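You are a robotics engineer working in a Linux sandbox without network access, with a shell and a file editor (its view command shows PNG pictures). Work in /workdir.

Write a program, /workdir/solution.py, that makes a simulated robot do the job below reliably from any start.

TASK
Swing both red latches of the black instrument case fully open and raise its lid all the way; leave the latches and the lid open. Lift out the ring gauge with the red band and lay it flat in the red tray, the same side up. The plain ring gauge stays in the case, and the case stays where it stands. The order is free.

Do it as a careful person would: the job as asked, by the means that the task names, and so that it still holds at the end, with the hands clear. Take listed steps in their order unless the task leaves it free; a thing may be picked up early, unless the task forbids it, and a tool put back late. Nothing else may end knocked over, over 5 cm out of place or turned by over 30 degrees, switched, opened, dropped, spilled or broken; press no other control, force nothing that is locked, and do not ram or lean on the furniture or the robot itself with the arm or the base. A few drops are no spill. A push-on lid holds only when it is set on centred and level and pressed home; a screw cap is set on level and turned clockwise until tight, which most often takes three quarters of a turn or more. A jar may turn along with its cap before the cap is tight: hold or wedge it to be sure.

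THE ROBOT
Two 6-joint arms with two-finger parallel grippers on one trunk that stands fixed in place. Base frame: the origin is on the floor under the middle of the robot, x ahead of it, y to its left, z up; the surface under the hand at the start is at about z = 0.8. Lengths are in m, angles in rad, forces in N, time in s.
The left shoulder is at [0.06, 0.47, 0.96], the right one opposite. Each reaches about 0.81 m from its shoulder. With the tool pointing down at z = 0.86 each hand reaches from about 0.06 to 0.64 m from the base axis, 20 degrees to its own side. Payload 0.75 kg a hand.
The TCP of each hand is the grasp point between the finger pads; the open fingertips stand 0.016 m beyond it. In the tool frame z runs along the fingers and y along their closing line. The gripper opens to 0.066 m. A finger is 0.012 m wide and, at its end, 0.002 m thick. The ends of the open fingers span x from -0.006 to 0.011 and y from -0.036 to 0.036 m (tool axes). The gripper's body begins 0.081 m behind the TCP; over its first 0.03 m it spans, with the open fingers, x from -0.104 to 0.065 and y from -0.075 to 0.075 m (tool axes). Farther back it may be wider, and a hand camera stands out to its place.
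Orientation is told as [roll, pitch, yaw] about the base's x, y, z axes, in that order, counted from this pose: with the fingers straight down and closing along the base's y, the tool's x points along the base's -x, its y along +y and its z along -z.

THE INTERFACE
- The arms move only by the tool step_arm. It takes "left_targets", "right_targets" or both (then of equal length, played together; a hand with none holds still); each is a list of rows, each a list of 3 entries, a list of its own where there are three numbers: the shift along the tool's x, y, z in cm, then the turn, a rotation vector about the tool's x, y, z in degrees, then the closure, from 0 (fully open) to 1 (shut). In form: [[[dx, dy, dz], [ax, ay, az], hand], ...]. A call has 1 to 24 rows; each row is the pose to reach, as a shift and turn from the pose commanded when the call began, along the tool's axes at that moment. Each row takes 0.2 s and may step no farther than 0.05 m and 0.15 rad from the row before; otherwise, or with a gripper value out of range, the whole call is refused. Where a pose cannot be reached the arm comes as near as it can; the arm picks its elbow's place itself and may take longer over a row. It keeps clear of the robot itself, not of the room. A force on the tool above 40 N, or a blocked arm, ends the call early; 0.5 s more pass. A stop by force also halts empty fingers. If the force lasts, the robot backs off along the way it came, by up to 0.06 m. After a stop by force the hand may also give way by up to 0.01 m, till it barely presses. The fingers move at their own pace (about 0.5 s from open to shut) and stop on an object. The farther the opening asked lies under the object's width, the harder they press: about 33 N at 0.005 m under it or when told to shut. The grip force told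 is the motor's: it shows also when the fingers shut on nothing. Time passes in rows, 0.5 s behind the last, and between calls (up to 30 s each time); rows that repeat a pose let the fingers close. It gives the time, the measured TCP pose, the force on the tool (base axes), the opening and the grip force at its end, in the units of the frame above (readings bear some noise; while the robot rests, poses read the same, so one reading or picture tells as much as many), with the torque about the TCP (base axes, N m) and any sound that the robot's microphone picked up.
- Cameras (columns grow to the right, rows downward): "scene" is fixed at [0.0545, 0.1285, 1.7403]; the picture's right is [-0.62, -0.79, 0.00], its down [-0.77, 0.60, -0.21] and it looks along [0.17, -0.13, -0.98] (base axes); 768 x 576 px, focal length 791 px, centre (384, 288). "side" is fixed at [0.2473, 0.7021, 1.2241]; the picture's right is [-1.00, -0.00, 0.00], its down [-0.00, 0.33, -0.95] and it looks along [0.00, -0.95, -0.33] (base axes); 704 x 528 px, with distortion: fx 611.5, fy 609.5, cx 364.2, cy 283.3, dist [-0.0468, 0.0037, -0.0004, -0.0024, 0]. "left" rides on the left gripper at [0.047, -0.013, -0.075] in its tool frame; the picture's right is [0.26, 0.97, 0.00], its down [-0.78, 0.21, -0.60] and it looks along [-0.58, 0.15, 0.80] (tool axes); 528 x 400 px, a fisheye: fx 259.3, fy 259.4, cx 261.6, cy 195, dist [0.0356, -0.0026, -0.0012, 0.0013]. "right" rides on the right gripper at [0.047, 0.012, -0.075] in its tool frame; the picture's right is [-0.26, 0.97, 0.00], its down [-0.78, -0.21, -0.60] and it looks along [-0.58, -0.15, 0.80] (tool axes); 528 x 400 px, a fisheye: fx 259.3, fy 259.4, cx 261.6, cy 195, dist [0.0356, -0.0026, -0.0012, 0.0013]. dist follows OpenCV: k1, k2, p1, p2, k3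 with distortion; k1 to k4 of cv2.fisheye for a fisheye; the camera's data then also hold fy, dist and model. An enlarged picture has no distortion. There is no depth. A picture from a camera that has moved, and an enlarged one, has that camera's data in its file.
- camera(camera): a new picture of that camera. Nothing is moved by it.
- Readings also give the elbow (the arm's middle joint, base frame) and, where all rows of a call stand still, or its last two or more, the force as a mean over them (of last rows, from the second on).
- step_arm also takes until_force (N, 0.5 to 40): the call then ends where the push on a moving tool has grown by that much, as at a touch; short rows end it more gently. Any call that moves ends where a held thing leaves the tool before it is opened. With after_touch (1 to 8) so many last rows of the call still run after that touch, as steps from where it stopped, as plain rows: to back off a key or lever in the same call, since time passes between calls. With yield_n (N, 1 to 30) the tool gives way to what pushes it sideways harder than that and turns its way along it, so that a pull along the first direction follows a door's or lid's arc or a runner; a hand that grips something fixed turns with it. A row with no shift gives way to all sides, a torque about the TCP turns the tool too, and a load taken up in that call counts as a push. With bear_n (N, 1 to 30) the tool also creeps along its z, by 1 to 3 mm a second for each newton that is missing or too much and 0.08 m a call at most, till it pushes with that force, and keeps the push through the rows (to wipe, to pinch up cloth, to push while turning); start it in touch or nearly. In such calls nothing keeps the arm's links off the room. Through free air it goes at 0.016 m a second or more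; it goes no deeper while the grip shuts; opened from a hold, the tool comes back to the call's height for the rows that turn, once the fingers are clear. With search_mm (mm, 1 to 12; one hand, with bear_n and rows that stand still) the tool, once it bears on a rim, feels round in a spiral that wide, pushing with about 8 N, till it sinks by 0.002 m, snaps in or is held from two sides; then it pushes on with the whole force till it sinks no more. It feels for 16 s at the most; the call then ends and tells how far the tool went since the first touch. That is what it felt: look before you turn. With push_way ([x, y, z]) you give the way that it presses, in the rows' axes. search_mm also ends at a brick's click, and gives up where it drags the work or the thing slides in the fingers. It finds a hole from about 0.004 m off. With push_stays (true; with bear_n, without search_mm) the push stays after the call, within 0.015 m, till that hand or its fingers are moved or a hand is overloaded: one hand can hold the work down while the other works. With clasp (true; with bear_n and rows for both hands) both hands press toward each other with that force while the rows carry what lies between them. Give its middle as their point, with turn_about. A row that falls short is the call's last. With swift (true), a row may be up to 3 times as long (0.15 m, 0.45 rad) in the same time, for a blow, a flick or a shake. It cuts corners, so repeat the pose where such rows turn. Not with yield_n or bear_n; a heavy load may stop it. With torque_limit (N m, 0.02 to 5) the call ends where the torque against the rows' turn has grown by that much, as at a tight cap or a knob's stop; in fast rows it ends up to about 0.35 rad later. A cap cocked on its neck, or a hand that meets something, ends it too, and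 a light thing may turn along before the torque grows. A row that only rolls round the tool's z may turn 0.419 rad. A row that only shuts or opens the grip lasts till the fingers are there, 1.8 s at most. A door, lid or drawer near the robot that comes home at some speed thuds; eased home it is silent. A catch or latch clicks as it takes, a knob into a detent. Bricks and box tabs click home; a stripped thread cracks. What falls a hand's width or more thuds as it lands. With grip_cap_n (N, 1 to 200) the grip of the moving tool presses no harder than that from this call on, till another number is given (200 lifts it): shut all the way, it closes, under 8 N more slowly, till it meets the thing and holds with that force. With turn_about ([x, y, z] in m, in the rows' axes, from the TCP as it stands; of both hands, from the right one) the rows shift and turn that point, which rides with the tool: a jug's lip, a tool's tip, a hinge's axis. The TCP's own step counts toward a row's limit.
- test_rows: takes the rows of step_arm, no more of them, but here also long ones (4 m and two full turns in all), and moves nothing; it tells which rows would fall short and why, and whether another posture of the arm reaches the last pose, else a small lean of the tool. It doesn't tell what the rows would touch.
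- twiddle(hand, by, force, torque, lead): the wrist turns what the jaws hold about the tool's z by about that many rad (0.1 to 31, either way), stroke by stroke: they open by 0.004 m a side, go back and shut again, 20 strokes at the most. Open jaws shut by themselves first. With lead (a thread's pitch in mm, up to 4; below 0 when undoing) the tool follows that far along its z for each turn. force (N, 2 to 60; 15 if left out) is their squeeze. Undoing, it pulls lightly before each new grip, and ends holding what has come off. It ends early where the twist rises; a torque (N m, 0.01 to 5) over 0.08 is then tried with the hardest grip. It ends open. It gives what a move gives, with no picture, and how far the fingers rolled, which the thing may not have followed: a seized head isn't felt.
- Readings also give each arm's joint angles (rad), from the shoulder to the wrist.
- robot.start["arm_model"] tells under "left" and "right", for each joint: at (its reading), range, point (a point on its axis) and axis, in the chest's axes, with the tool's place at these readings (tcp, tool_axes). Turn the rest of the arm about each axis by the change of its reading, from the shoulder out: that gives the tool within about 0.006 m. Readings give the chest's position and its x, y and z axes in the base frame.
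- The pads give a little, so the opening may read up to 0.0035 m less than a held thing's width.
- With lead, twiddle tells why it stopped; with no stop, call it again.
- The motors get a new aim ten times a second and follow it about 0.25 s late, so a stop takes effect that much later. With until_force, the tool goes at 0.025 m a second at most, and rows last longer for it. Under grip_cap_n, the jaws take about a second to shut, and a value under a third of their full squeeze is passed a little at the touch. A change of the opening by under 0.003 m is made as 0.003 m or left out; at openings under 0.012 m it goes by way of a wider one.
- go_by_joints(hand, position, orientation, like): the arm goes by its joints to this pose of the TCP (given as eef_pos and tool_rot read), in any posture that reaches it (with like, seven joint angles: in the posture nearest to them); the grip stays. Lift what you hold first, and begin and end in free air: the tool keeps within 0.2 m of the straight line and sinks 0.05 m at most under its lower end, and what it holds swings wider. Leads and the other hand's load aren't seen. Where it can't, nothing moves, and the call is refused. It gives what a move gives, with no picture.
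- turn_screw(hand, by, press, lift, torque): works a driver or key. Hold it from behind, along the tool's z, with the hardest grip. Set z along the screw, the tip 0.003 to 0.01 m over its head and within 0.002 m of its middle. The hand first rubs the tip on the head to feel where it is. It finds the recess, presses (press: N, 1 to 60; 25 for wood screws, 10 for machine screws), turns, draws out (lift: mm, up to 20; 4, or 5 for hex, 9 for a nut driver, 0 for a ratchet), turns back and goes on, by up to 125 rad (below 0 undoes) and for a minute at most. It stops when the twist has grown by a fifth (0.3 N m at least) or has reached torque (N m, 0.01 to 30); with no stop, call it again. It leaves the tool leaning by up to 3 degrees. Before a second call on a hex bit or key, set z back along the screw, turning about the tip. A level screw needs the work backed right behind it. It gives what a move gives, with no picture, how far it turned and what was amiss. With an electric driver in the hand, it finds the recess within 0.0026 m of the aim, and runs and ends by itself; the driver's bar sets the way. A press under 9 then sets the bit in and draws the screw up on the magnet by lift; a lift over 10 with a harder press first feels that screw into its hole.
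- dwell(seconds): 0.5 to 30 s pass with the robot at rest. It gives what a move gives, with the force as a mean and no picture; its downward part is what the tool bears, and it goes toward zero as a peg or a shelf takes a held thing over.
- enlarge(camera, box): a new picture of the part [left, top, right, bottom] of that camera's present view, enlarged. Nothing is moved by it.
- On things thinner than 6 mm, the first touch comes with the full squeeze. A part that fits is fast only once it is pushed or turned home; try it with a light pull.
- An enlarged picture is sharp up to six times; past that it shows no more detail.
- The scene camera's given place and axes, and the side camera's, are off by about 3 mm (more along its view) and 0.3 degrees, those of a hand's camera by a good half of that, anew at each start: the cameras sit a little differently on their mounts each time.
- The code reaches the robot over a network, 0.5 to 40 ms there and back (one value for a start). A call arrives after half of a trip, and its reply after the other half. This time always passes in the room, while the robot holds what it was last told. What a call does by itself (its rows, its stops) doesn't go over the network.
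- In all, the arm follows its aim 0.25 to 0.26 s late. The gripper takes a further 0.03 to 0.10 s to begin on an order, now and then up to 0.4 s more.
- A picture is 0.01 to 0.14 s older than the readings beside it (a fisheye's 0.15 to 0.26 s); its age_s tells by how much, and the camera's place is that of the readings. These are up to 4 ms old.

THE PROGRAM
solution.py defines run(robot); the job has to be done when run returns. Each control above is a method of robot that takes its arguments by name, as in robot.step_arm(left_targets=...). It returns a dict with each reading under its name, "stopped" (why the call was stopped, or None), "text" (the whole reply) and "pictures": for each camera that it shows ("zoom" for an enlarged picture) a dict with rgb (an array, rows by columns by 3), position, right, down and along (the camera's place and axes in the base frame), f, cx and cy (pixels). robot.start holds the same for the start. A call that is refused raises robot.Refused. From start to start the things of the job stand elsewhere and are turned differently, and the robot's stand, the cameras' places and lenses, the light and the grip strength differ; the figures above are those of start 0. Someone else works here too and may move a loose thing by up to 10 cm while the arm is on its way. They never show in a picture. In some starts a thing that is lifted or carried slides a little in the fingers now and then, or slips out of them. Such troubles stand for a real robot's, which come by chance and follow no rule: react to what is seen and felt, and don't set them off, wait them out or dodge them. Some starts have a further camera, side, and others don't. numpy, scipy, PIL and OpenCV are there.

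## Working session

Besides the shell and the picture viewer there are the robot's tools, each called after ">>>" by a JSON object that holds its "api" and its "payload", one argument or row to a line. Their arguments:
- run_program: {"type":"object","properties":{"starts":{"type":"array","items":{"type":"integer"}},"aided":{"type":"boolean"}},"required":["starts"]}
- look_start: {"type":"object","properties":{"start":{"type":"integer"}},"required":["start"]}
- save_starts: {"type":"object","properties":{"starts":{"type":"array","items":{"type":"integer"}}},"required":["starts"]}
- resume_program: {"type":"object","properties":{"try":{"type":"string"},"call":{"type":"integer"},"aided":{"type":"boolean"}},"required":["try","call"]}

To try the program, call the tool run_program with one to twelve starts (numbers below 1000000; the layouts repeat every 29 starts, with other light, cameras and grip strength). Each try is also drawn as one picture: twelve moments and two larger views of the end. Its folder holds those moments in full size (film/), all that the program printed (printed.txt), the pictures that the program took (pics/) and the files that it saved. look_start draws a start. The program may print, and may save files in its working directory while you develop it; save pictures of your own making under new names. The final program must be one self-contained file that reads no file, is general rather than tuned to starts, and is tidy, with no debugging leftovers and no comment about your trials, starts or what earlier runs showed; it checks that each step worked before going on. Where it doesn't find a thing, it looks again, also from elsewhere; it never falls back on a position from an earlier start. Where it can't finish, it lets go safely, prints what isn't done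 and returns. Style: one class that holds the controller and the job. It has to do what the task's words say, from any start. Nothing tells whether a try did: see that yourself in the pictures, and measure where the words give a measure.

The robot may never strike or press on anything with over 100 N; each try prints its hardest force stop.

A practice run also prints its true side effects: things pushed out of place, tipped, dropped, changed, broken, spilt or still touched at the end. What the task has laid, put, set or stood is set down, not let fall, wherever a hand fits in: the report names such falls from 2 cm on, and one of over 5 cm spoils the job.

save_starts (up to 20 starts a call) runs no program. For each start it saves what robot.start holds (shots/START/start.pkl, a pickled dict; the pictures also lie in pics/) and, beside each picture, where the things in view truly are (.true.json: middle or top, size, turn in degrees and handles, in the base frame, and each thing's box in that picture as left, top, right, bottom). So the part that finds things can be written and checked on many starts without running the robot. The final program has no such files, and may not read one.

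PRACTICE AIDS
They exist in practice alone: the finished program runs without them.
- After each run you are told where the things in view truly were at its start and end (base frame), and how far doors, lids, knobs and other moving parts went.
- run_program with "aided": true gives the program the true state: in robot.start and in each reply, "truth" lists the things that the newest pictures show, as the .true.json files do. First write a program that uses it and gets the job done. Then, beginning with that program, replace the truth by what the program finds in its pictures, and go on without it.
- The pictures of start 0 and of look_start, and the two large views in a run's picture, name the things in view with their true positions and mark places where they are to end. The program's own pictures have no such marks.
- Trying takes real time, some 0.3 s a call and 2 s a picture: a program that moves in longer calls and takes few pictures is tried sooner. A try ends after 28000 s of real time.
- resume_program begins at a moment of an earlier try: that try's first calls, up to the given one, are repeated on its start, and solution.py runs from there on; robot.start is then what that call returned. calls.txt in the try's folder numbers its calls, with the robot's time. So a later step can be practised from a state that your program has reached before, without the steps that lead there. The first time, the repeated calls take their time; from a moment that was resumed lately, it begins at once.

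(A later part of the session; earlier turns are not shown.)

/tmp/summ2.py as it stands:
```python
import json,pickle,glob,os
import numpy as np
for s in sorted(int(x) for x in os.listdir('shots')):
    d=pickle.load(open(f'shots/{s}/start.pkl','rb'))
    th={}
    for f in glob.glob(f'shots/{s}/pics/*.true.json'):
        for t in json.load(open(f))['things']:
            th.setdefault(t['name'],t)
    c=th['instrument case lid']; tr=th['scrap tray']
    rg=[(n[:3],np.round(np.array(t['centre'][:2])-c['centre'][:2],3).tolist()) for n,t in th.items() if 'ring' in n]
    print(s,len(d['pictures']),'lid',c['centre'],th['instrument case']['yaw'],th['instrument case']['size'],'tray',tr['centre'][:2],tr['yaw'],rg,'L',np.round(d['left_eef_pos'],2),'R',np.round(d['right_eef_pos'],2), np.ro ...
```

View /tmp/sheet0.jpg

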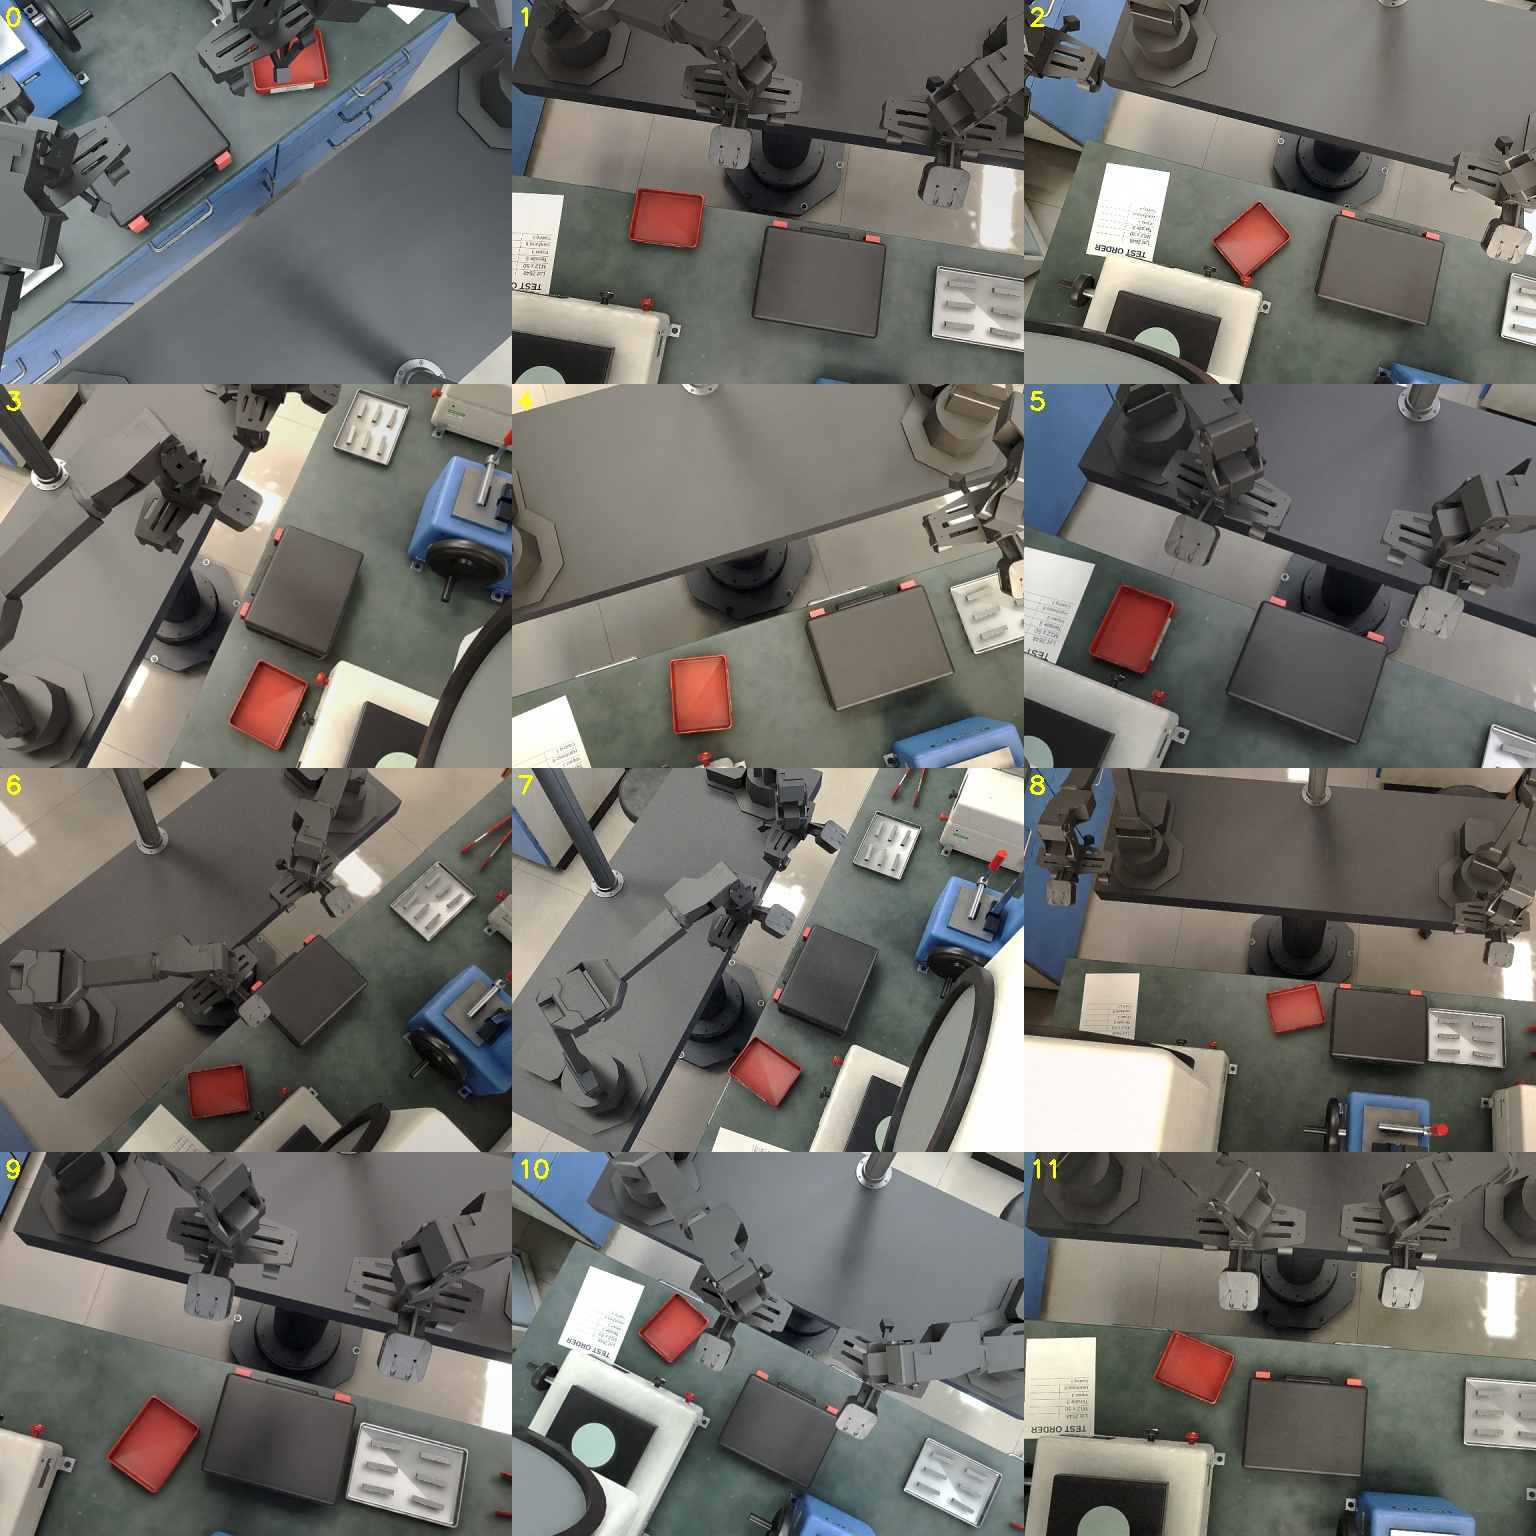

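View /tmp/sheet1.jpg

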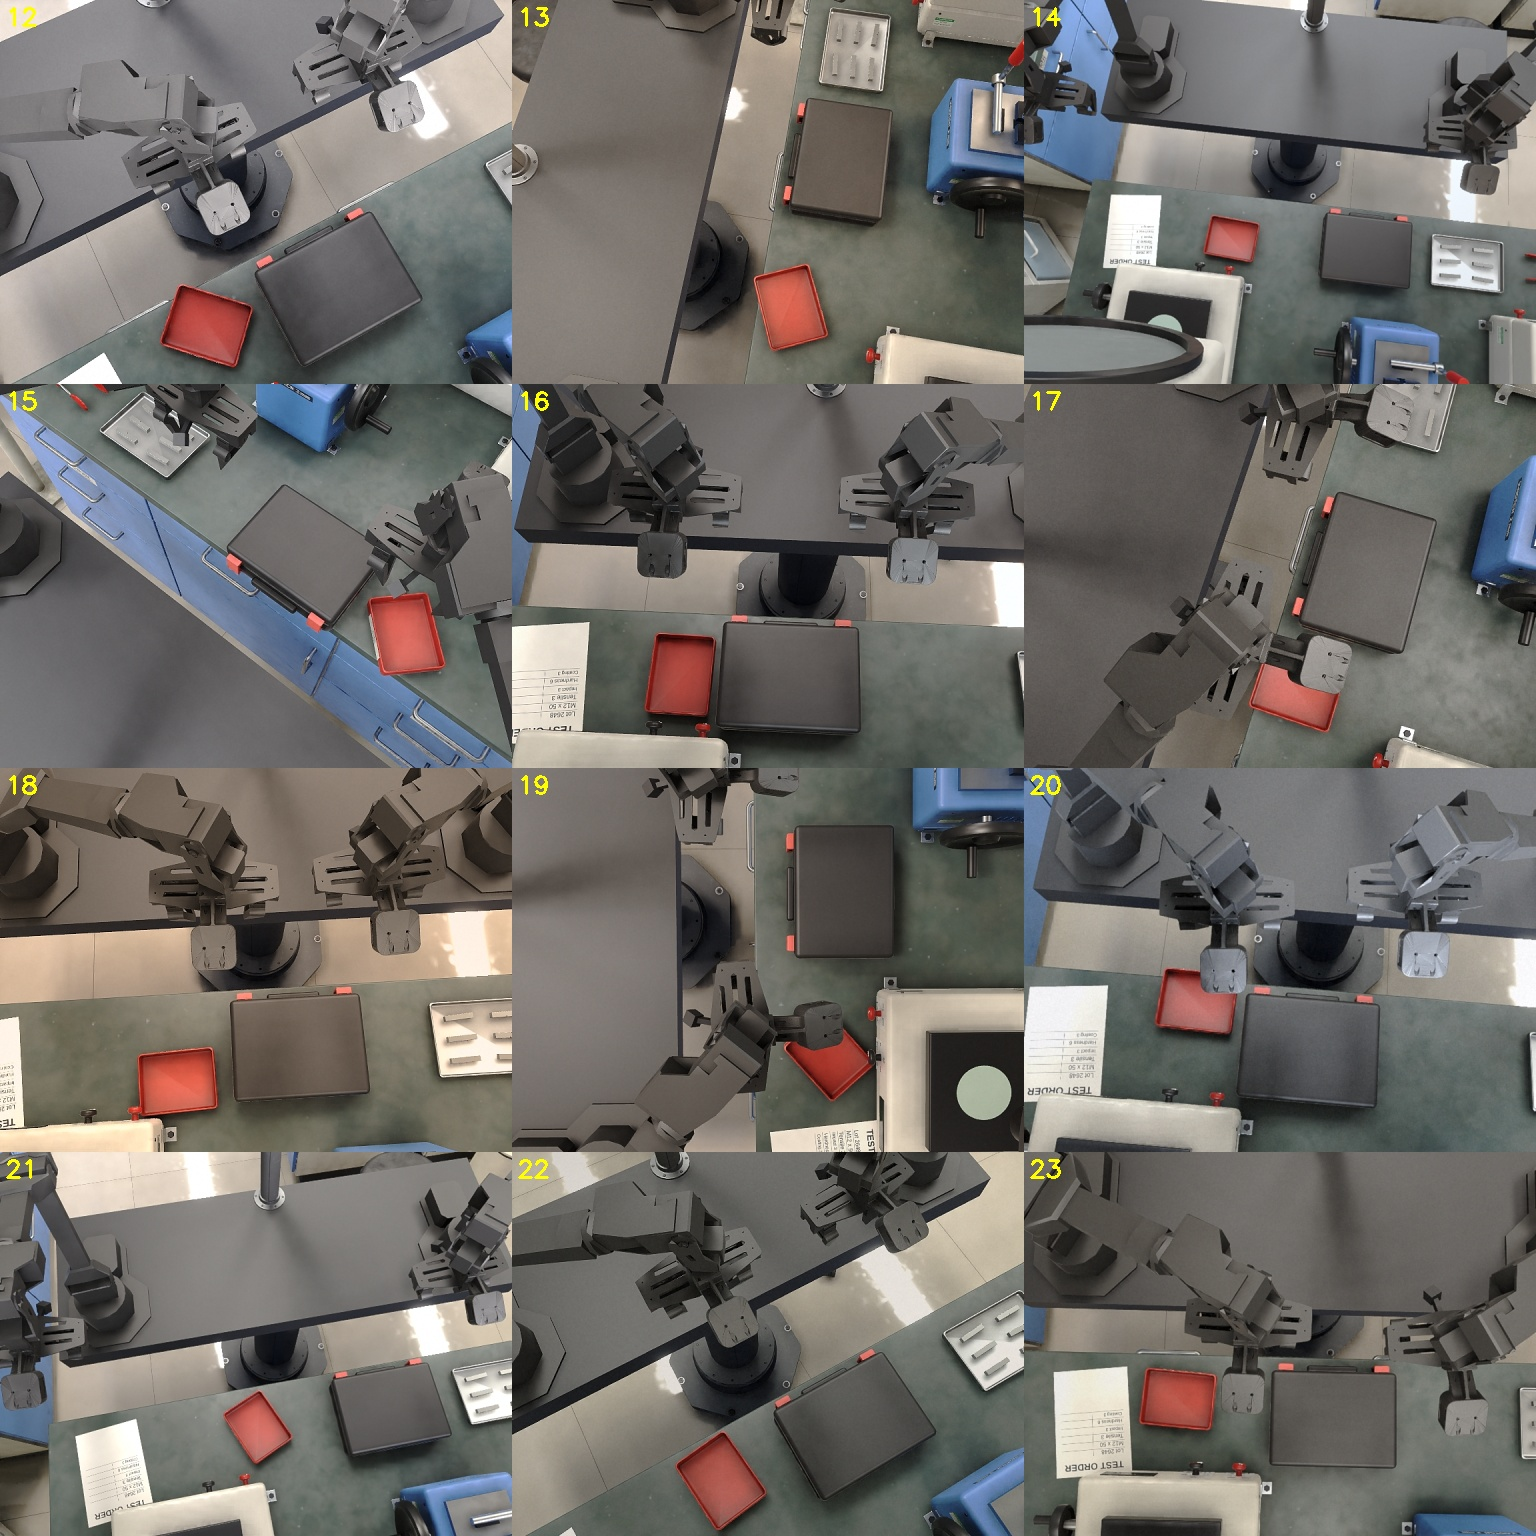

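```bash
cd /workdir; sed -i "s/th\['instrument case'\]\['yaw'\],th\['instrument case'\]\['size'\],//" /tmp/summ2.py; python3 /tmp/summ2.py | tail -4; python3 - <<'E'
import json,glob,os
for s in range(29):
    th={}
    for f in glob.glob(f'shots/{s}/pics/*.true.json'):
        for t in json.load(open(f))['things']:
            th.setdefault(t['name'],t)
    c=th['instrument case lid']
    print(s,c['centre'][:2],c['axis'],th['scrap tray']['centre'][:2],[(n[10:15],t['centre'][:2]) for n,t in th.items() if n in('projector lamp switch','projector focus dial','steel specimen tray')])
E
```

```text
25 4 lid [0.39, -0.101, 0.85] tray [0.376, -0.315] 86.0 [] L [0.4  0.47 1.12] R [ 0.33 -0.26  1.12] [-0.  0.  0.] [ 0.  0. -0.]
26 4 lid [0.44, 0.078, 0.85] tray [0.454, -0.28] -21.0 [] L [0.29 0.2  1.12] R [ 0.28 -0.08  1.12] [-0.  0.  0.] [ 0.  0. -0.]
27 4 lid [0.49, -0.091, 0.85] tray [0.503, -0.334] 135.0 [('thr', [0.0, 0.05])] L [0.28 0.06 1.12] R [ 0.32 -0.27  1.12] [-0.  0.  0.] [0. 0. 0.]
28 4 lid [0.39, -0.031, 0.85] tray [0.412, -0.332] 160.0 [('thr', [0.0, 0.05])] L [0.29 0.06 1.12] R [ 0.3  -0.18  1.12] [-0.  0.  0.] [0. 0. 0.]
0 [0.39, 0.112] [0.0, 1.0, 0.0] [0.379, -0.199] [('lamp ', [0.485, -0.2]), ('focus', [0.485, -0.28]), ('imen ', [0.39, 0.45])]
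1 [0.49, 0.117] [0.0, 1.0, 0.0] [0.412, -0.207] [('lamp ', [0.585, -0.2])]
2 [0.44, 0.115] [0.0, 1.0, 0.0] [0.447, -0.165] [('focus', [0.535, -0.23])]
3 [0.44, -0.035] [0.0, 1.0, 0.0] [0.458, -0.276] [('lamp ', [0.535, -0.2]), ('focus', [0.535, -0.28])]
4 [0.44, 0.169] [0.0, 1.0, 0.0] [0.423, -0.182] [('imen ', [0.44, 0.45]), ('focus', [0.535, -0.28])]
5 [0.403, -0.03] [0.0, 1.0, 0.0] [0.439, -0.357] [('lamp ', [0.535, -0.25]), ('focus', [0.535, -0.33])]
6 [0.395, 0.02] [0.0, 1.0, 0.0] [0.421, -0.313] [('lamp ', [0.535, -0.2]), ('focus', [0.535, -0.28])]
7 [0.44, -0.013] [0.0, 1.0, 0.0] [0.389, -0.281] [('lamp ', [0.535, -0.2]), ('focus', [0.535, -0.28])]
8 [0.49, 0.215] [0.0, 1.0, 0.0] [0.456, -0.002] [('imen ', [0.49, 0.45])]
9 [0.44, 0.012] [0.0, 1.0, 0.0] [0.504, -0.205] [('imen ', [0.44, 0.25])]
10 [0.461, 0.07] [0.0, 1.0, 0.0] [0.357, -0.268] [('lamp ', [0.485, -0.15]), ('focus', [0.485, -0.23])]
11 [0.548, 0.02] [0.0, 1.0, 0.0] [0.446, -0.217] [('lamp ', [0.585, -0.2]), ('focus', [0.585, -0.28])]
12 [0.49, 0.029] [0.0, 1.0, 0.0] [0.441, -0.203] [('lamp ', [0.585, -0.15]), ('focus', [0.585, -0.23])]
13 [0.44, 0.117] [0.0, 1.0, 0.0] [0.382, -0.185] [('imen ', [0.44, 0.4]), ('focus', [0.535, -0.33])]
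14 [0.49, 0.21] [0.0, 1.0, 0.0] [0.499, -0.161] []
15 [0.395, 0.02] [0.0, 1.0, 0.0] [0.388, -0.207] [('lamp ', [0.535, -0.2]), ('focus', [0.535, -0.28]), ('imen ', [0.44, 0.45])]
16 [0.44, -0.061] [0.0, 1.0, 0.0] [0.439, -0.252] [('lamp ', [0.535, -0.2]), ('focus', [0.535, -0.28])]
17 [0.44, 0.141] [0.0, 1.0, 0.0] [0.382, -0.079] [('lamp ', [0.535, -0.15]), ('focus', [0.535, -0.23])]
18 [0.44, 0.041] [0.0, 1.0, 0.0] [0.487, -0.182] [('lamp ', [0.535, -0.25]), ('focus', [0.535, -0.33])]
19 [0.484, 0.02] [0.0, 1.0, 0.0] [0.46, -0.285] [('lamp ', [0.535, -0.2]), ('focus', [0.535, -0.28])]
20 [0.44, -0.05] [0.0, 1.0, 0.0] [0.365, -0.261] [('lamp ', [0.535, -0.2]), ('focus', [0.535, -0.28])]
21 [0.44, 0.159] [0.0, 1.0, 0.0] [0.421, -0.151] [('imen ', [0.44, 0.45]), ('focus', [0.535, -0.28])]
22 [0.49, 0.039] [0.0, 1.0, 0.0] [0.456, -0.217] [('lamp ', [0.585, -0.25])]
23 [0.39, 0.025] [0.0, 1.0, 0.0] [0.36, -0.277] [('lamp ', [0.485, -0.15]), ('focus', [0.485, -0.23])]
24 [0.44, 0.022] [0.0, 1.0, 0.0] [0.401, -0.205] [('lamp ', [0.535, -0.15]), ('focus', [0.535, -0.23])]
25 [0.39, -0.101] [0.0, 1.0, 0.0] [0.376, -0.315] [('lamp ', [0.485, -0.25]), ('focus', [0.485, -0.33]), ('imen ', [0.39, 0.4])]
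26 [0.44, 0.078] [0.0, 1.0, 0.0] [0.454, -0.28] [('imen ', [0.44, 0.35]), ('lamp ', [0.535, -0.3])]
27 [0.49, -0.091] [0.0, 1.0, 0.0] [0.503, -0.334] [('lamp ', [0.585, -0.25]), ('focus', [0.585, -0.33])]
28 [0.39, -0.031] [0.0, 1.0, 0.0] [0.412, -0.332] [('lamp ', [0.485, -0.2]), ('focus', [0.485, -0.28])]
```

```bash
cd /workdir; mkdir -p dev; cat > solution.py <<'E'
import numpy as np
def run(robot):
    r=robot.enlarge(camera='side',box=[270,430,390,520]); print(r['text'])
    print({k:v for k,v in r['pictures']['zoom'].items() if k!='rgb'}, r['pictures']['zoom']['rgb'].shape)
    robot.enlarge(camera='side',box=[270,350,390,440])
    robot.enlarge(camera='scene',box=[170,270,290,360])
    robot.enlarge(camera='scene',box=[250,200,370,290])
    r=robot.enlarge(camera='right',box=[280,20,450,120])
    print({k:v for k,v in r['pictures']['zoom'].items() if k!='rgb'}, r['pictures']['zoom']['rgb'].shape)
    r=robot.step_arm(left_targets=[[[0,0,2*i],[0,0,0],0] for i in range(1,9)])
    print(r['text']); print(r.keys(), r['pictures'].keys())
    r=robot.test_rows(left_targets=[[[-20*i,0,0],[0,0,0],0] for i in range(1,4)])
    print(r)
    r=robot.camera(camera='left'); print(r['text'])
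    r=robot.dwell(seconds=0.5); print(r['text'])
E
```

```text
(no output)
```

>>> {"api": "run_program", "payload": {
  "starts": [0],
  "aided": true
}}

```text
start 0: the program ran to its end; ended at 3 s after 9 calls; force stops 0; side effects: extenso case lid was not taken as far as it goes; picture: runs/003_start0/film.png
truly, at the start (base frame, m): left case latch middle [0.291, 0.204, 0.836], turned to 0.0 degrees (shut 0.0, open 80.0); right case latch middle [0.291, 0.02, 0.836], turned to 0.0 degrees (shut 0.0, open 80.0); instrument case lid middle [0.39, 0.112, 0.85], turned to -0.0 degrees (shut 0.0, open 100.0); scrap tray middle [0.379, -0.199, 0.812], turned -120.0 degrees; thread ring gauge middle [0.39, 0.162, 0.814], turned -88.0 degrees; instrument case middle [0.383, 0.112, 0.818], turned -90.0 degrees; projector lamp switch middle [0.485, -0.2, 0.86], turned to -0.0 degrees (shut 0.0, open 70.0); notching machine clamp lever middle [0.64, 0.285, 1.023], turned to 0.0 degrees (shut 0.0, open 70.0); plain impact blank middle [0.35, 0.405, 0.809], turned -86.0 degrees; plain impact blank middle [0.39, 0.405, 0.809], turned -87.0 degrees; plain impact blank middle [0.43, 0.405, 0.809], turned -88.0 degrees; projector focus dial middle [0.485, -0.28, 0.86], turned to -0.0 degrees (shut 0.0, open 200.0); notching ram middle [0.693, 0.23, 1.163], slid to 0.0 (shut 0.0, open 0.12); steel specimen tray middle [0.39, 0.45, 0.808], turned -90.0 degrees; notched impact bar middle [0.35, 0.495, 0.809], turned -89.0 degrees; notched impact bar middle [0.39, 0.495, 0.809], turned -92.0 degrees
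truly, at the end (base frame, m): left case latch middle [0.291, 0.204, 0.836], turned to 0.0 degrees (shut 0.0, open 80.0); right case latch middle [0.291, 0.02, 0.836], turned to 0.0 degrees (shut 0.0, open 80.0); instrument case lid middle [0.39, 0.112, 0.85], turned to -0.0 degrees (shut 0.0, open 100.0); scrap tray middle [0.379, -0.199, 0.812], turned -120.0 degrees; thread ring gauge middle [0.39, 0.162, 0.814], turned -88.0 degrees; instrument case middle [0.383, 0.112, 0.818], turned -90.0 degrees; plain impact blank middle [0.35, 0.405, 0.809], turned -86.0 degrees; plain impact blank middle [0.39, 0.405, 0.809], turned -87.0 degrees; plain impact blank middle [0.43, 0.405, 0.809], turned -88.0 degrees; steel specimen tray middle [0.39, 0.45, 0.808], turned -90.0 degrees; notched impact bar middle [0.35, 0.495, 0.809], turned -89.0 degrees; notched impact bar middle [0.39, 0.495, 0.809], turned -92.0 degrees; middle window bench drawer middle [0.441, 0.15, 0.666], slid to 0.0 (shut 0.0, open 0.38); notching clamp jaw middle [0.649, 0.23, 0.978], slid to 0.0 (shut 0.0, open 0.013); projector lamp switch middle [0.485, -0.2, 0.86], turned to -0.0 degrees (shut 0.0, open 70.0); notching machine clamp lever middle [0.64, 0.285, 1.023], turned to 0.0 degrees (shut 0.0, open 70.0)
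truly, parts that move: left case latch turns from 0 (shut) to 80 (open) degrees: 0 at the start, 0 to 0 on the way, 0 at the end; right case latch turns from 0 (shut) to 80 (open) degrees: 0 at the start, 0 to 0 on the way, 0 at the end; instrument case lid turns from 0 (shut) to 100 (open) degrees: -0 at the start, -0 to -0 on the way, -0 at the end; projector lamp switch turns from 0 (shut) to 70 (open) degrees: -0 at the start, -0 to -0 on the way, -0 at the end; notching machine clamp lever turns from 0 (shut) to 70 (open) degrees: 0 at the start, 0 to 0 on the way, 0 at the end; projector focus dial turns from 0 (shut) to 200 (open) degrees: -0 at the start, -0 to -0 on the way, -0 at the end; notching ram slides from 0 (shut) to 120 (open) mm: 0 at the start, 0 to 0 on the way, 0 at the end; middle window bench drawer slides from 0 (shut) to 380 (open) mm: 0 at the start, 0 to 0 on the way, 0 at the end
0.036], 'yaw': -90.0, 'tilt': 0, 'foot_top_z': [0.8, 0.836]}, {'name': 'plain impact blank', 'centre': [0.35, 0.405, 0.809], 'size': [0.055, 0.01, 0.01], 'yaw': -86.0, 'tilt': 0, 'foot_top_z': [0.804, 0.814]}, {'name': 'plain impact blank', 'centre': [0.39, 0.405, 0.809], 'size': [0.055, 0.01, 0.01], 'yaw': -87.0, 'tilt': 0, 'foot_top_z': [0.804, 0.814]}, {'name': 'plain impact blank', 'centre': [0.43, 0.405, 0.809], 'size': [0.055, 0.01, 0.01], 'yaw': -88.0, 'tilt': 0, 'foot_top_z': [0.804, 0.814]}, {'name': 'steel specimen tray', 'centre': [0.39, 0.45, 0.808], 'size': [0.2, 0.14, 0.016], 'yaw': -90.0, 'tilt': 0, 'foot_top_z': [0.8, 0.816]}, {'name': 'notched impact bar', 'centre': [0.35, 0.495, 0.809], 'size': [0.055, 0.01, 0.01], 'yaw': -89.0, 'tilt': 0, 'foot_top_z': [0.804, 0.814]}, {'name': 'notched impact bar', 'centre': [0.39, 0.495, 0.809], 'size': [0.055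, 0.01, 0.01], 'yaw': -92.0, 'tilt': 0, 'foot_top_z': [0.804, 0.814]}, {'name': 'middle window bench drawer', 'centre': [0.441, 0.15, 0.666], 'handles': [[0.258, 0.15, 0.705]], 'moves': 'slides', 'axis': [-1.0, 0.0, 0.0], 'now': 0.0, 'shut_open': [0.0, 0.38]}, {'name': 'notched impact bar', 'centre': [0.43, 0.495, 0.809], 'size': [0.055, 0.01, 0.01], 'yaw': -94.0, 'tilt': 0, 'foot_top_z': [0.804, 0.814]}, {'name': 'projector lamp switch', 'centre': [0.485, -0.2, 0.86], 'handles': [[0.481, -0.2, 0.86]], 'moves': 'turns', 'axis': [1.0, 0.0, 0.0], 'pivot': [0.5, -0.2, 0.86], 'now': -0.0, 'shut_open': [0.0, 70.0]}, {'name': 'notching machine clamp lever', 'centre': [0.64, 0.285, 1.023], 'handles': [[0.64, 0.305, 1.077]], 'moves': 'turns', 'axis': [0.0, -1.0, 0.0], 'pivot': [0.64, 0.305, 0.985], 'now': 0.0, 'shut_open': [0.0, 70.0]}], 'pictures': {}}
taken
time: 3.3
left_eef_pos: [0.2837, 0.2111, 0.9697]
left_tool_rot: [-0.004, -0.005, 0.0]
left_force: [1.4, -0.3, 7.3]
left_mean force: [2.2, -0.97, 7.45]
left_moment: [0.19, 0.28, -0.02]
left_width: 0.0659
left_grip_force: 0.1
left_joint angles: [0.859, -0.014, 0.0, 1.895, -0.002, 1.257, 0.859]
left_elbow: [0.0959, 0.4281, 1.261]
right_eef_pos: [0.2854, -0.056, 1.1214]
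right_tool_rot: [-0.012, 0.004, 0.0]
right_force: [2.0, 1.2, 1.5]
right_mean force: [1.47, 1.62, 1.57]
right_moment: [-0.11, 0.13, 0.04]
right_width: 0.0659
right_grip_force: 0.1
right_joint angles: [1.073, 0.541, 0.0, 0.564, -0.003, 2.049, 1.072]
right_elbow: [0.1579, -0.2889, 1.186]
chest position: [0.0001, 0.0002, 0.9599]
chest axes: [[1.0, 0.0, 0.0], [0.0, 1.0, 0.0], [0.0, 0.0, 1.0]]
```

```bash
cd /workdir; ls -R runs/003_start0 | head -50; cat runs/003_start0/calls.txt; cut -c1-700 runs/003_start0/printed.txt | head -40
```

```text
runs/003_start0:
calls.txt
film
film.png
pics
printed.txt
solution.py

runs/003_start0/film:
00_0s.png
01_0s.png
02_0s.png
03_0s.png
04_0s.png
05_0s.png
06_3s.png
07_3s.png
08_3s.png
09_3s.png
10_3s.png
11_3s.png

runs/003_start0/pics:
000_left.json
000_left.png
000_right.json
000_right.png
000_scene.json
000_scene.png
000_side.json
000_side.png
001_zoom.json
001_zoom.png
002_zoom.json
002_zoom.png
003_zoom.json
003_zoom.png
004_zoom.json
004_zoom.png
005_zoom.json
005_zoom.png
008_left.json
008_left.png
1 0.1 s enlarge
2 0.1 s enlarge
3 0.1 s enlarge
4 0.1 s enlarge
5 0.1 s enlarge
6 2.3 s step_arm
7 2.3 s test_rows
8 2.3 s camera
9 3.3 s dwell
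5.72 times; it has an f, cx and cy of its own
{'position': array([0.2473, 0.7021, 1.2241]), 'right': array([-1.    , -0.0025,  0.    ]), 'down': array([-8.000e-04,  3.265e-01, -9.452e-01]), 'along': array([ 0.0024, -0.9452, -0.3265]), 'f': 3495.7, 'cx': 547.6, 'cy': -843.8, 'age_s': 0.099} (525, 704, 3)
{'position': array([ 0.2394, -0.0428,  1.1967]), 'right': array([ 0.2554,  0.9668, -0.0133]), 'down': array([ 0.7785, -0.1974,  0.5957]), 'along': array([ 0.5733, -0.1625, -0.803 ]), 'f': 539.8, 'cx': -39.7, 'cy': 607.4, 'age_s': 0.214} (528, 528, 3)
time: 2.3
left_eef_pos: [0.284, 0.2113, 0.9707]
left_tool_rot: [-0.004, -0.005, 0.002]
left_force: [1.3, -1.8, 6.7]
left_moment: [0.17, 0.29, -0.03]
left_width: 0.0659
left_grip_force: 0.0
left_joint angles: [0.859, -0.016, 0.0, 1.892, 0.0, 1.258, 0.859]
left_elbow: [0.0959, 0.4281, 1.261]
right_eef_pos: [0.2854, -0.056, 1.1214]
right_tool_rot: [-0.012, 0.004, 0.0]
right_force: [1.4, 1.9, 1.2]
right_moment: [-0.19, 0.15, 0.06]
right_width: 0.0659
right_grip_force: 0.1
right_joint angles: [1.073, 0.541, 0.0, 0.564, -0.003, 2.049, 1.072]
right_elbow: [0.1579, -0.2889, 1.186]
left joints allow a turn about the tool's z of: [3.84, -2.094]
chest position: [0.0001, 0.0002, 0.9599]
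chest axes: [[1.0, 0.0, 0.0], [0.0, 1.0, 0.0], [0.0, 0.0, 1.0]]
dict_keys(['stopped', 'text', 'time', 'left_eef_pos', 'left_tool_rot', 'left_force', 'left_moment', 'left_width', 'left_grip_force', 'left_joint angles', 'left_elbow', 'right_eef_pos', 'right_tool_rot', 'right_force', 'right_moment', 'right_width', 'right_grip_force', 'right_joint angles', 'right_elbow', "left joints allow a turn about the tool's z of", 'chest position', 'chest axes', 'truth', 'pictures']) dict_keys([])
{'stopped': None, 'text': 'left hand would fall short: row 2, 3 (row 2: the arm is stretched; short by 0.114 m and 0.0 rad; no clear posture reaches the last pose from here)', 'left hand would fall short': 'row 2, 3 (row 2: the arm is stretched; short by 0.114 m and 0.0 rad; no clear posture reaches the last pose from here)', 'truth': [{'name': 'left case latch', 'centre': [0.291, 0.204, 0.836], 'handles': [[0.289, 0.204, 0.85]], 'moves': 'turns', 'axis': [0.0, -1.0, 0.0], 'pivot': [0.296, 0.204, 0.819], 'now': 0.0, 'shut_open': [0.0, 80.0]}, {'name': 'right case latch', 'centre': [0.291, 0.02, 0.836], 'handles': [[0.289, 0.02, 0.85]], 'moves': 'turns', 'axis': [0.0, -1.0, 0.0], 'pivot': [0.
taken
time: 3.3
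left_eef_pos: [0.2837, 0.2111, 0.9697]
left_tool_rot: [-0.004, -0.005, 0.0]
left_force: [1.4, -0.3, 7.3]
left_mean force: [2.2, -0.97, 7.45]
left_moment: [0.19, 0.28, -0.02]
left_width: 0.0659
left_grip_force: 0.1
left_joint angles: [0.859, -0.014, 0.0, 1.895, -0.002, 1.257, 0.859]
left_elbow: [0.0959, 0.4281, 1.261]
right_eef_pos: [0.2854, -0.056, 1.1214]
right_tool_rot: [-0.012, 0.004, 0.0]
right_force: [2.0, 1.2, 1.5]
right_mean force: [1.47, 1.62, 1.57]
```

```bash
cd /workdir; cat > dev/sheet.py <<'E'
import sys,cv2,numpy as np
# usage: sheet.py out cols width files...
out=sys.argv[1]; cols=int(sys.argv[2]); w=int(sys.argv[3]); ims=[]
for f in sys.argv[4:]:
    im=cv2.imread(f); h=int(im.shape[0]*w/im.shape[1])
    im=cv2.resize(im,(w,h),interpolation=cv2.INTER_AREA if w<im.shape[1] else cv2.INTER_CUBIC)
    p=f.split('/'); lab=(p[1][:12]+' ' if p[0]=='runs' else '')+p[-1][:-4]
    cv2.putText(im,lab,(3,14),0,0.45,(0,255,255),1); ims.append(im)
H=max(i.shape[0] for i in ims)
ims=[np.vstack([i,np.zeros((H-i.shape[0],w,3),np.uint8)]) for i in ims]
while len(ims)%cols: ims.append(np.zeros_like(ims[0]))
cv2.imwrite(out,np.vstack([np.hstack(ims[i:i+cols]) for i in range(0,len(ims),cols)]),[cv2.IMWRITE_JPEG_QUALITY,92])
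E
python3 dev/sheet.py /tmp/s.jpg 3 560 runs/003_start0/pics/00[1-5]_zoom.png runs/003_start0/pics/008_left.png
```

```text
(no output)
```

View /tmp/s.jpg

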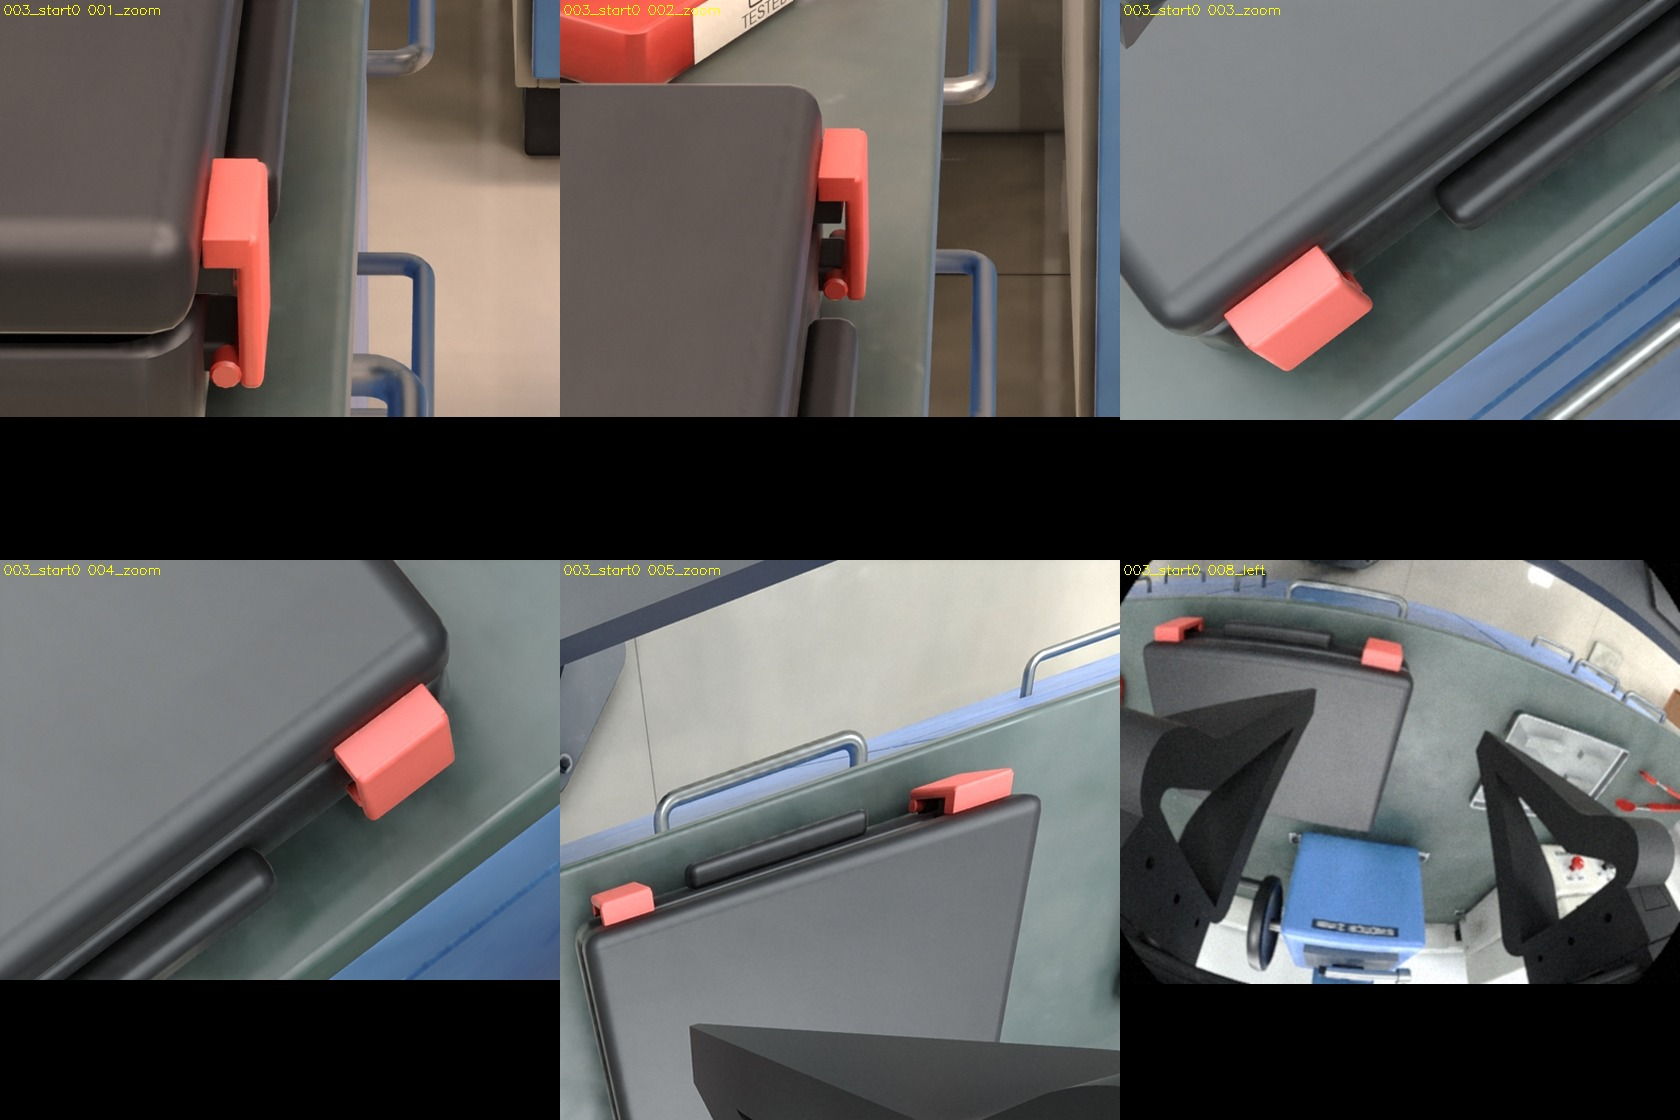

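```bash
cd /workdir
cat > dev/base.py <<'E'
import pickle
import cv2
import numpy as np
from scipy.spatial.transform import Rotation as Rot

DOWN = np.diag([-1.0, 1.0, -1.0])
def rpy(r, p, y):
    return Rot.from_euler('xyz', [r, p, y]).as_matrix() @ DOWN
def deg(r, p, y):
    return rpy(*np.radians([r, p, y]))

class Base:
    def __init__(self, robot):
        self.robot = robot
        self.now = robot.start
        self.log = []
        self.cmd = {h: self.pose(h) for h in ('left', 'right')}
        self.grip = {h: 0.0 for h in ('left', 'right')}
        self.n = 0
    def keep(self, name, r, **kw):
        self.n += 1
        if 'time' in r: self.now = r
        d = {k: v for k, v in r.items() if k not in ('pictures', 'text')}
        self.log.append(dict(n=self.n, name=name, r=d, cmd=dict(self.cmd), **kw))
        return r
    def save(self):
        pickle.dump(self.log, open('log.pkl', 'wb'))
    def pose(self, h):
        return np.array(self.now[h + '_eef_pos']), rpy(*self.now[h + '_tool_rot'])
    def play(self, h, poses, grip=None, **kw):
        if grip is not None: self.grip[h] = grip
        r = None
        for i in range(0, len(poses), 24):
            p0, R0 = self.cmd[h]
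            part = poses[i:i + 24]
            rows = [[(100 * R0.T @ (p - p0)).tolist(), np.degrees(Rot.from_matrix(R0.T @ R).as_rotvec()).tolist(), self.grip[h]] for p, R in part]
            r = self.robot.step_arm(**{h + '_targets': rows}, **kw)
            self.cmd[h] = part[-1]
            self.keep('step', r)
            if r['stopped']:
                print('STOPPED', r['stopped'])
                self.cmd[h] = self.pose(h)
                break
        return r
    def line(self, a, b, step=0.03, turn=0.12):
        w = Rot.from_matrix(b[1] @ a[1].T).as_rotvec()
        n = int(max(1, np.ceil(np.linalg.norm(b[0] - a[0]) / step), np.ceil(np.linalg.norm(w) / turn)))
        return [(a[0] + (b[0] - a[0]) * k / n, Rot.from_rotvec(w * k / n).as_matrix() @ a[1]) for k in range(1, n + 1)]
    def move(self, h, p, R, grip=None, step=0.03, **kw):
        return self.play(h, self.line(self.cmd[h], (np.array(p, float), R), step), grip, **kw)
    def err(self, h, p, R):
        q, Q = self.pose(h)
        return np.array(p) - q, Rot.from_matrix(R @ Q.T).as_rotvec()
    def settle(self, h, p, R, tol=0.001, n=5, gain=1.0):
        for i in range(n):
            e, w = self.err(h, p, R)
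            print('   settle', i, np.round(e * 1000, 1), np.round(np.degrees(w), 1), self.now[h + '_force'])
            if np.linalg.norm(e) < tol: return
            c, C = self.cmd[h]
            self.move(h, c + gain * e, Rot.from_rotvec(0.5 * w).as_matrix() @ C)
    def state(self, h, tag=''):
        p, R = self.pose(h); c, C = self.cmd[h]
        print(self.n, tag, h, 'p', np.round(p, 4), 'rot', np.round(np.degrees(self.now[h + '_tool_rot']), 1), 'cmd-p', np.round((c - p) * 1000, 1), 'F', self.now[h + '_force'], 'w', self.now[h + '_width'], 'g', self.now[h + '_grip_force'], {k: v for k, v in self.now.items() if 'sound' in k or 'heard' in k})
    def pic(self, cam):
        return self.keep('camera', self.robot.camera(camera=cam), cam=cam)['pictures'][cam]
    def zoom(self, cam, box):
        return self.keep('zoom', self.robot.enlarge(camera=cam, box=[int(b) for b in box]), cam=cam, box=box)['pictures']['zoom']
    def truth(self, name):
        for l in [e['r'] for e in self.log[::-1]] + [self.robot.start]:
            for t in l.get('truth', []):
                if t['name'] == name: return t
    def parts(self):
        self.pic('scene')
        print('   parts', [(n[:5], self.truth(n)['now']) for n in ('left case latch', 'right case latch', 'instrument case lid')], self.truth('instrument case lid')['pivot'])

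def project(c, P):
    d = np.atleast_2d(P) - c['position']
    x, y, z = d @ c['right'], d @ c['down'], d @ c['along']
    if c.get('model') == 'fisheye':
        r = np.hypot(x, y) + 1e-12; t = np.arctan2(r, z); k = c['dist']
        s = t * (1 + k[0] * t**2 + k[1] * t**4 + k[2] * t**6 + k[3] * t**8) / r
        u, v = x * s, y * s
    else:
        u, v = x / z, y / z
        if 'dist' in c:
            k1, k2, p1, p2, k3 = c['dist']; r2 = u * u + v * v; s = 1 + k1 * r2 + k2 * r2**2 + k3 * r2**3
            u, v = u * s + 2 * p1 * u * v + p2 * (r2 + 2 * u * u), v * s + p1 * (r2 + 2 * v * v) + 2 * p2 * u * v
    return np.stack([c['cx'] + c['f'] * u, c['cy'] + c.get('fy', c['f']) * v], -1)
E
cat > dev/e1.py <<'E'
def run(robot):
    b = Base(robot)
    L = np.array(b.truth('left case latch')['handles'][0])
    h = 'left'
    for off, ang in [([0,-0.09,0.12],(0,0,0)), ([0,0,0.05],(0,0,0)), ([0,0,0.05],(0,-20,0)), ([-0.02,-0.01,0.04],(0,-20,0)), ([-0.01,-0.09,0.05],(0,-20,0)), ([-0.01,-0.05,0.04],(0,-20,-40))]:
        p = L + off; R = deg(*ang)
        b.move(h, p, R); b.settle(h, p, R); b.state(h)
        c = b.pic(h)
        u, v = project(c, L)[0]
        v = np.clip(v, 70, 330); u = np.clip(u, 70, 458)
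        b.zoom(h, [u - 70, v - 70, u + 70, v + 70])
        s = robot.start['pictures']['side']
        u, v = project(s, p)[0]; v = min(v, 528-60)
        b.zoom('side', [u - 80, v - 60, u + 80, v + 60])
    b.save()
E
cat dev/base.py dev/e1.py > solution.py
```

```text
(no output)
```

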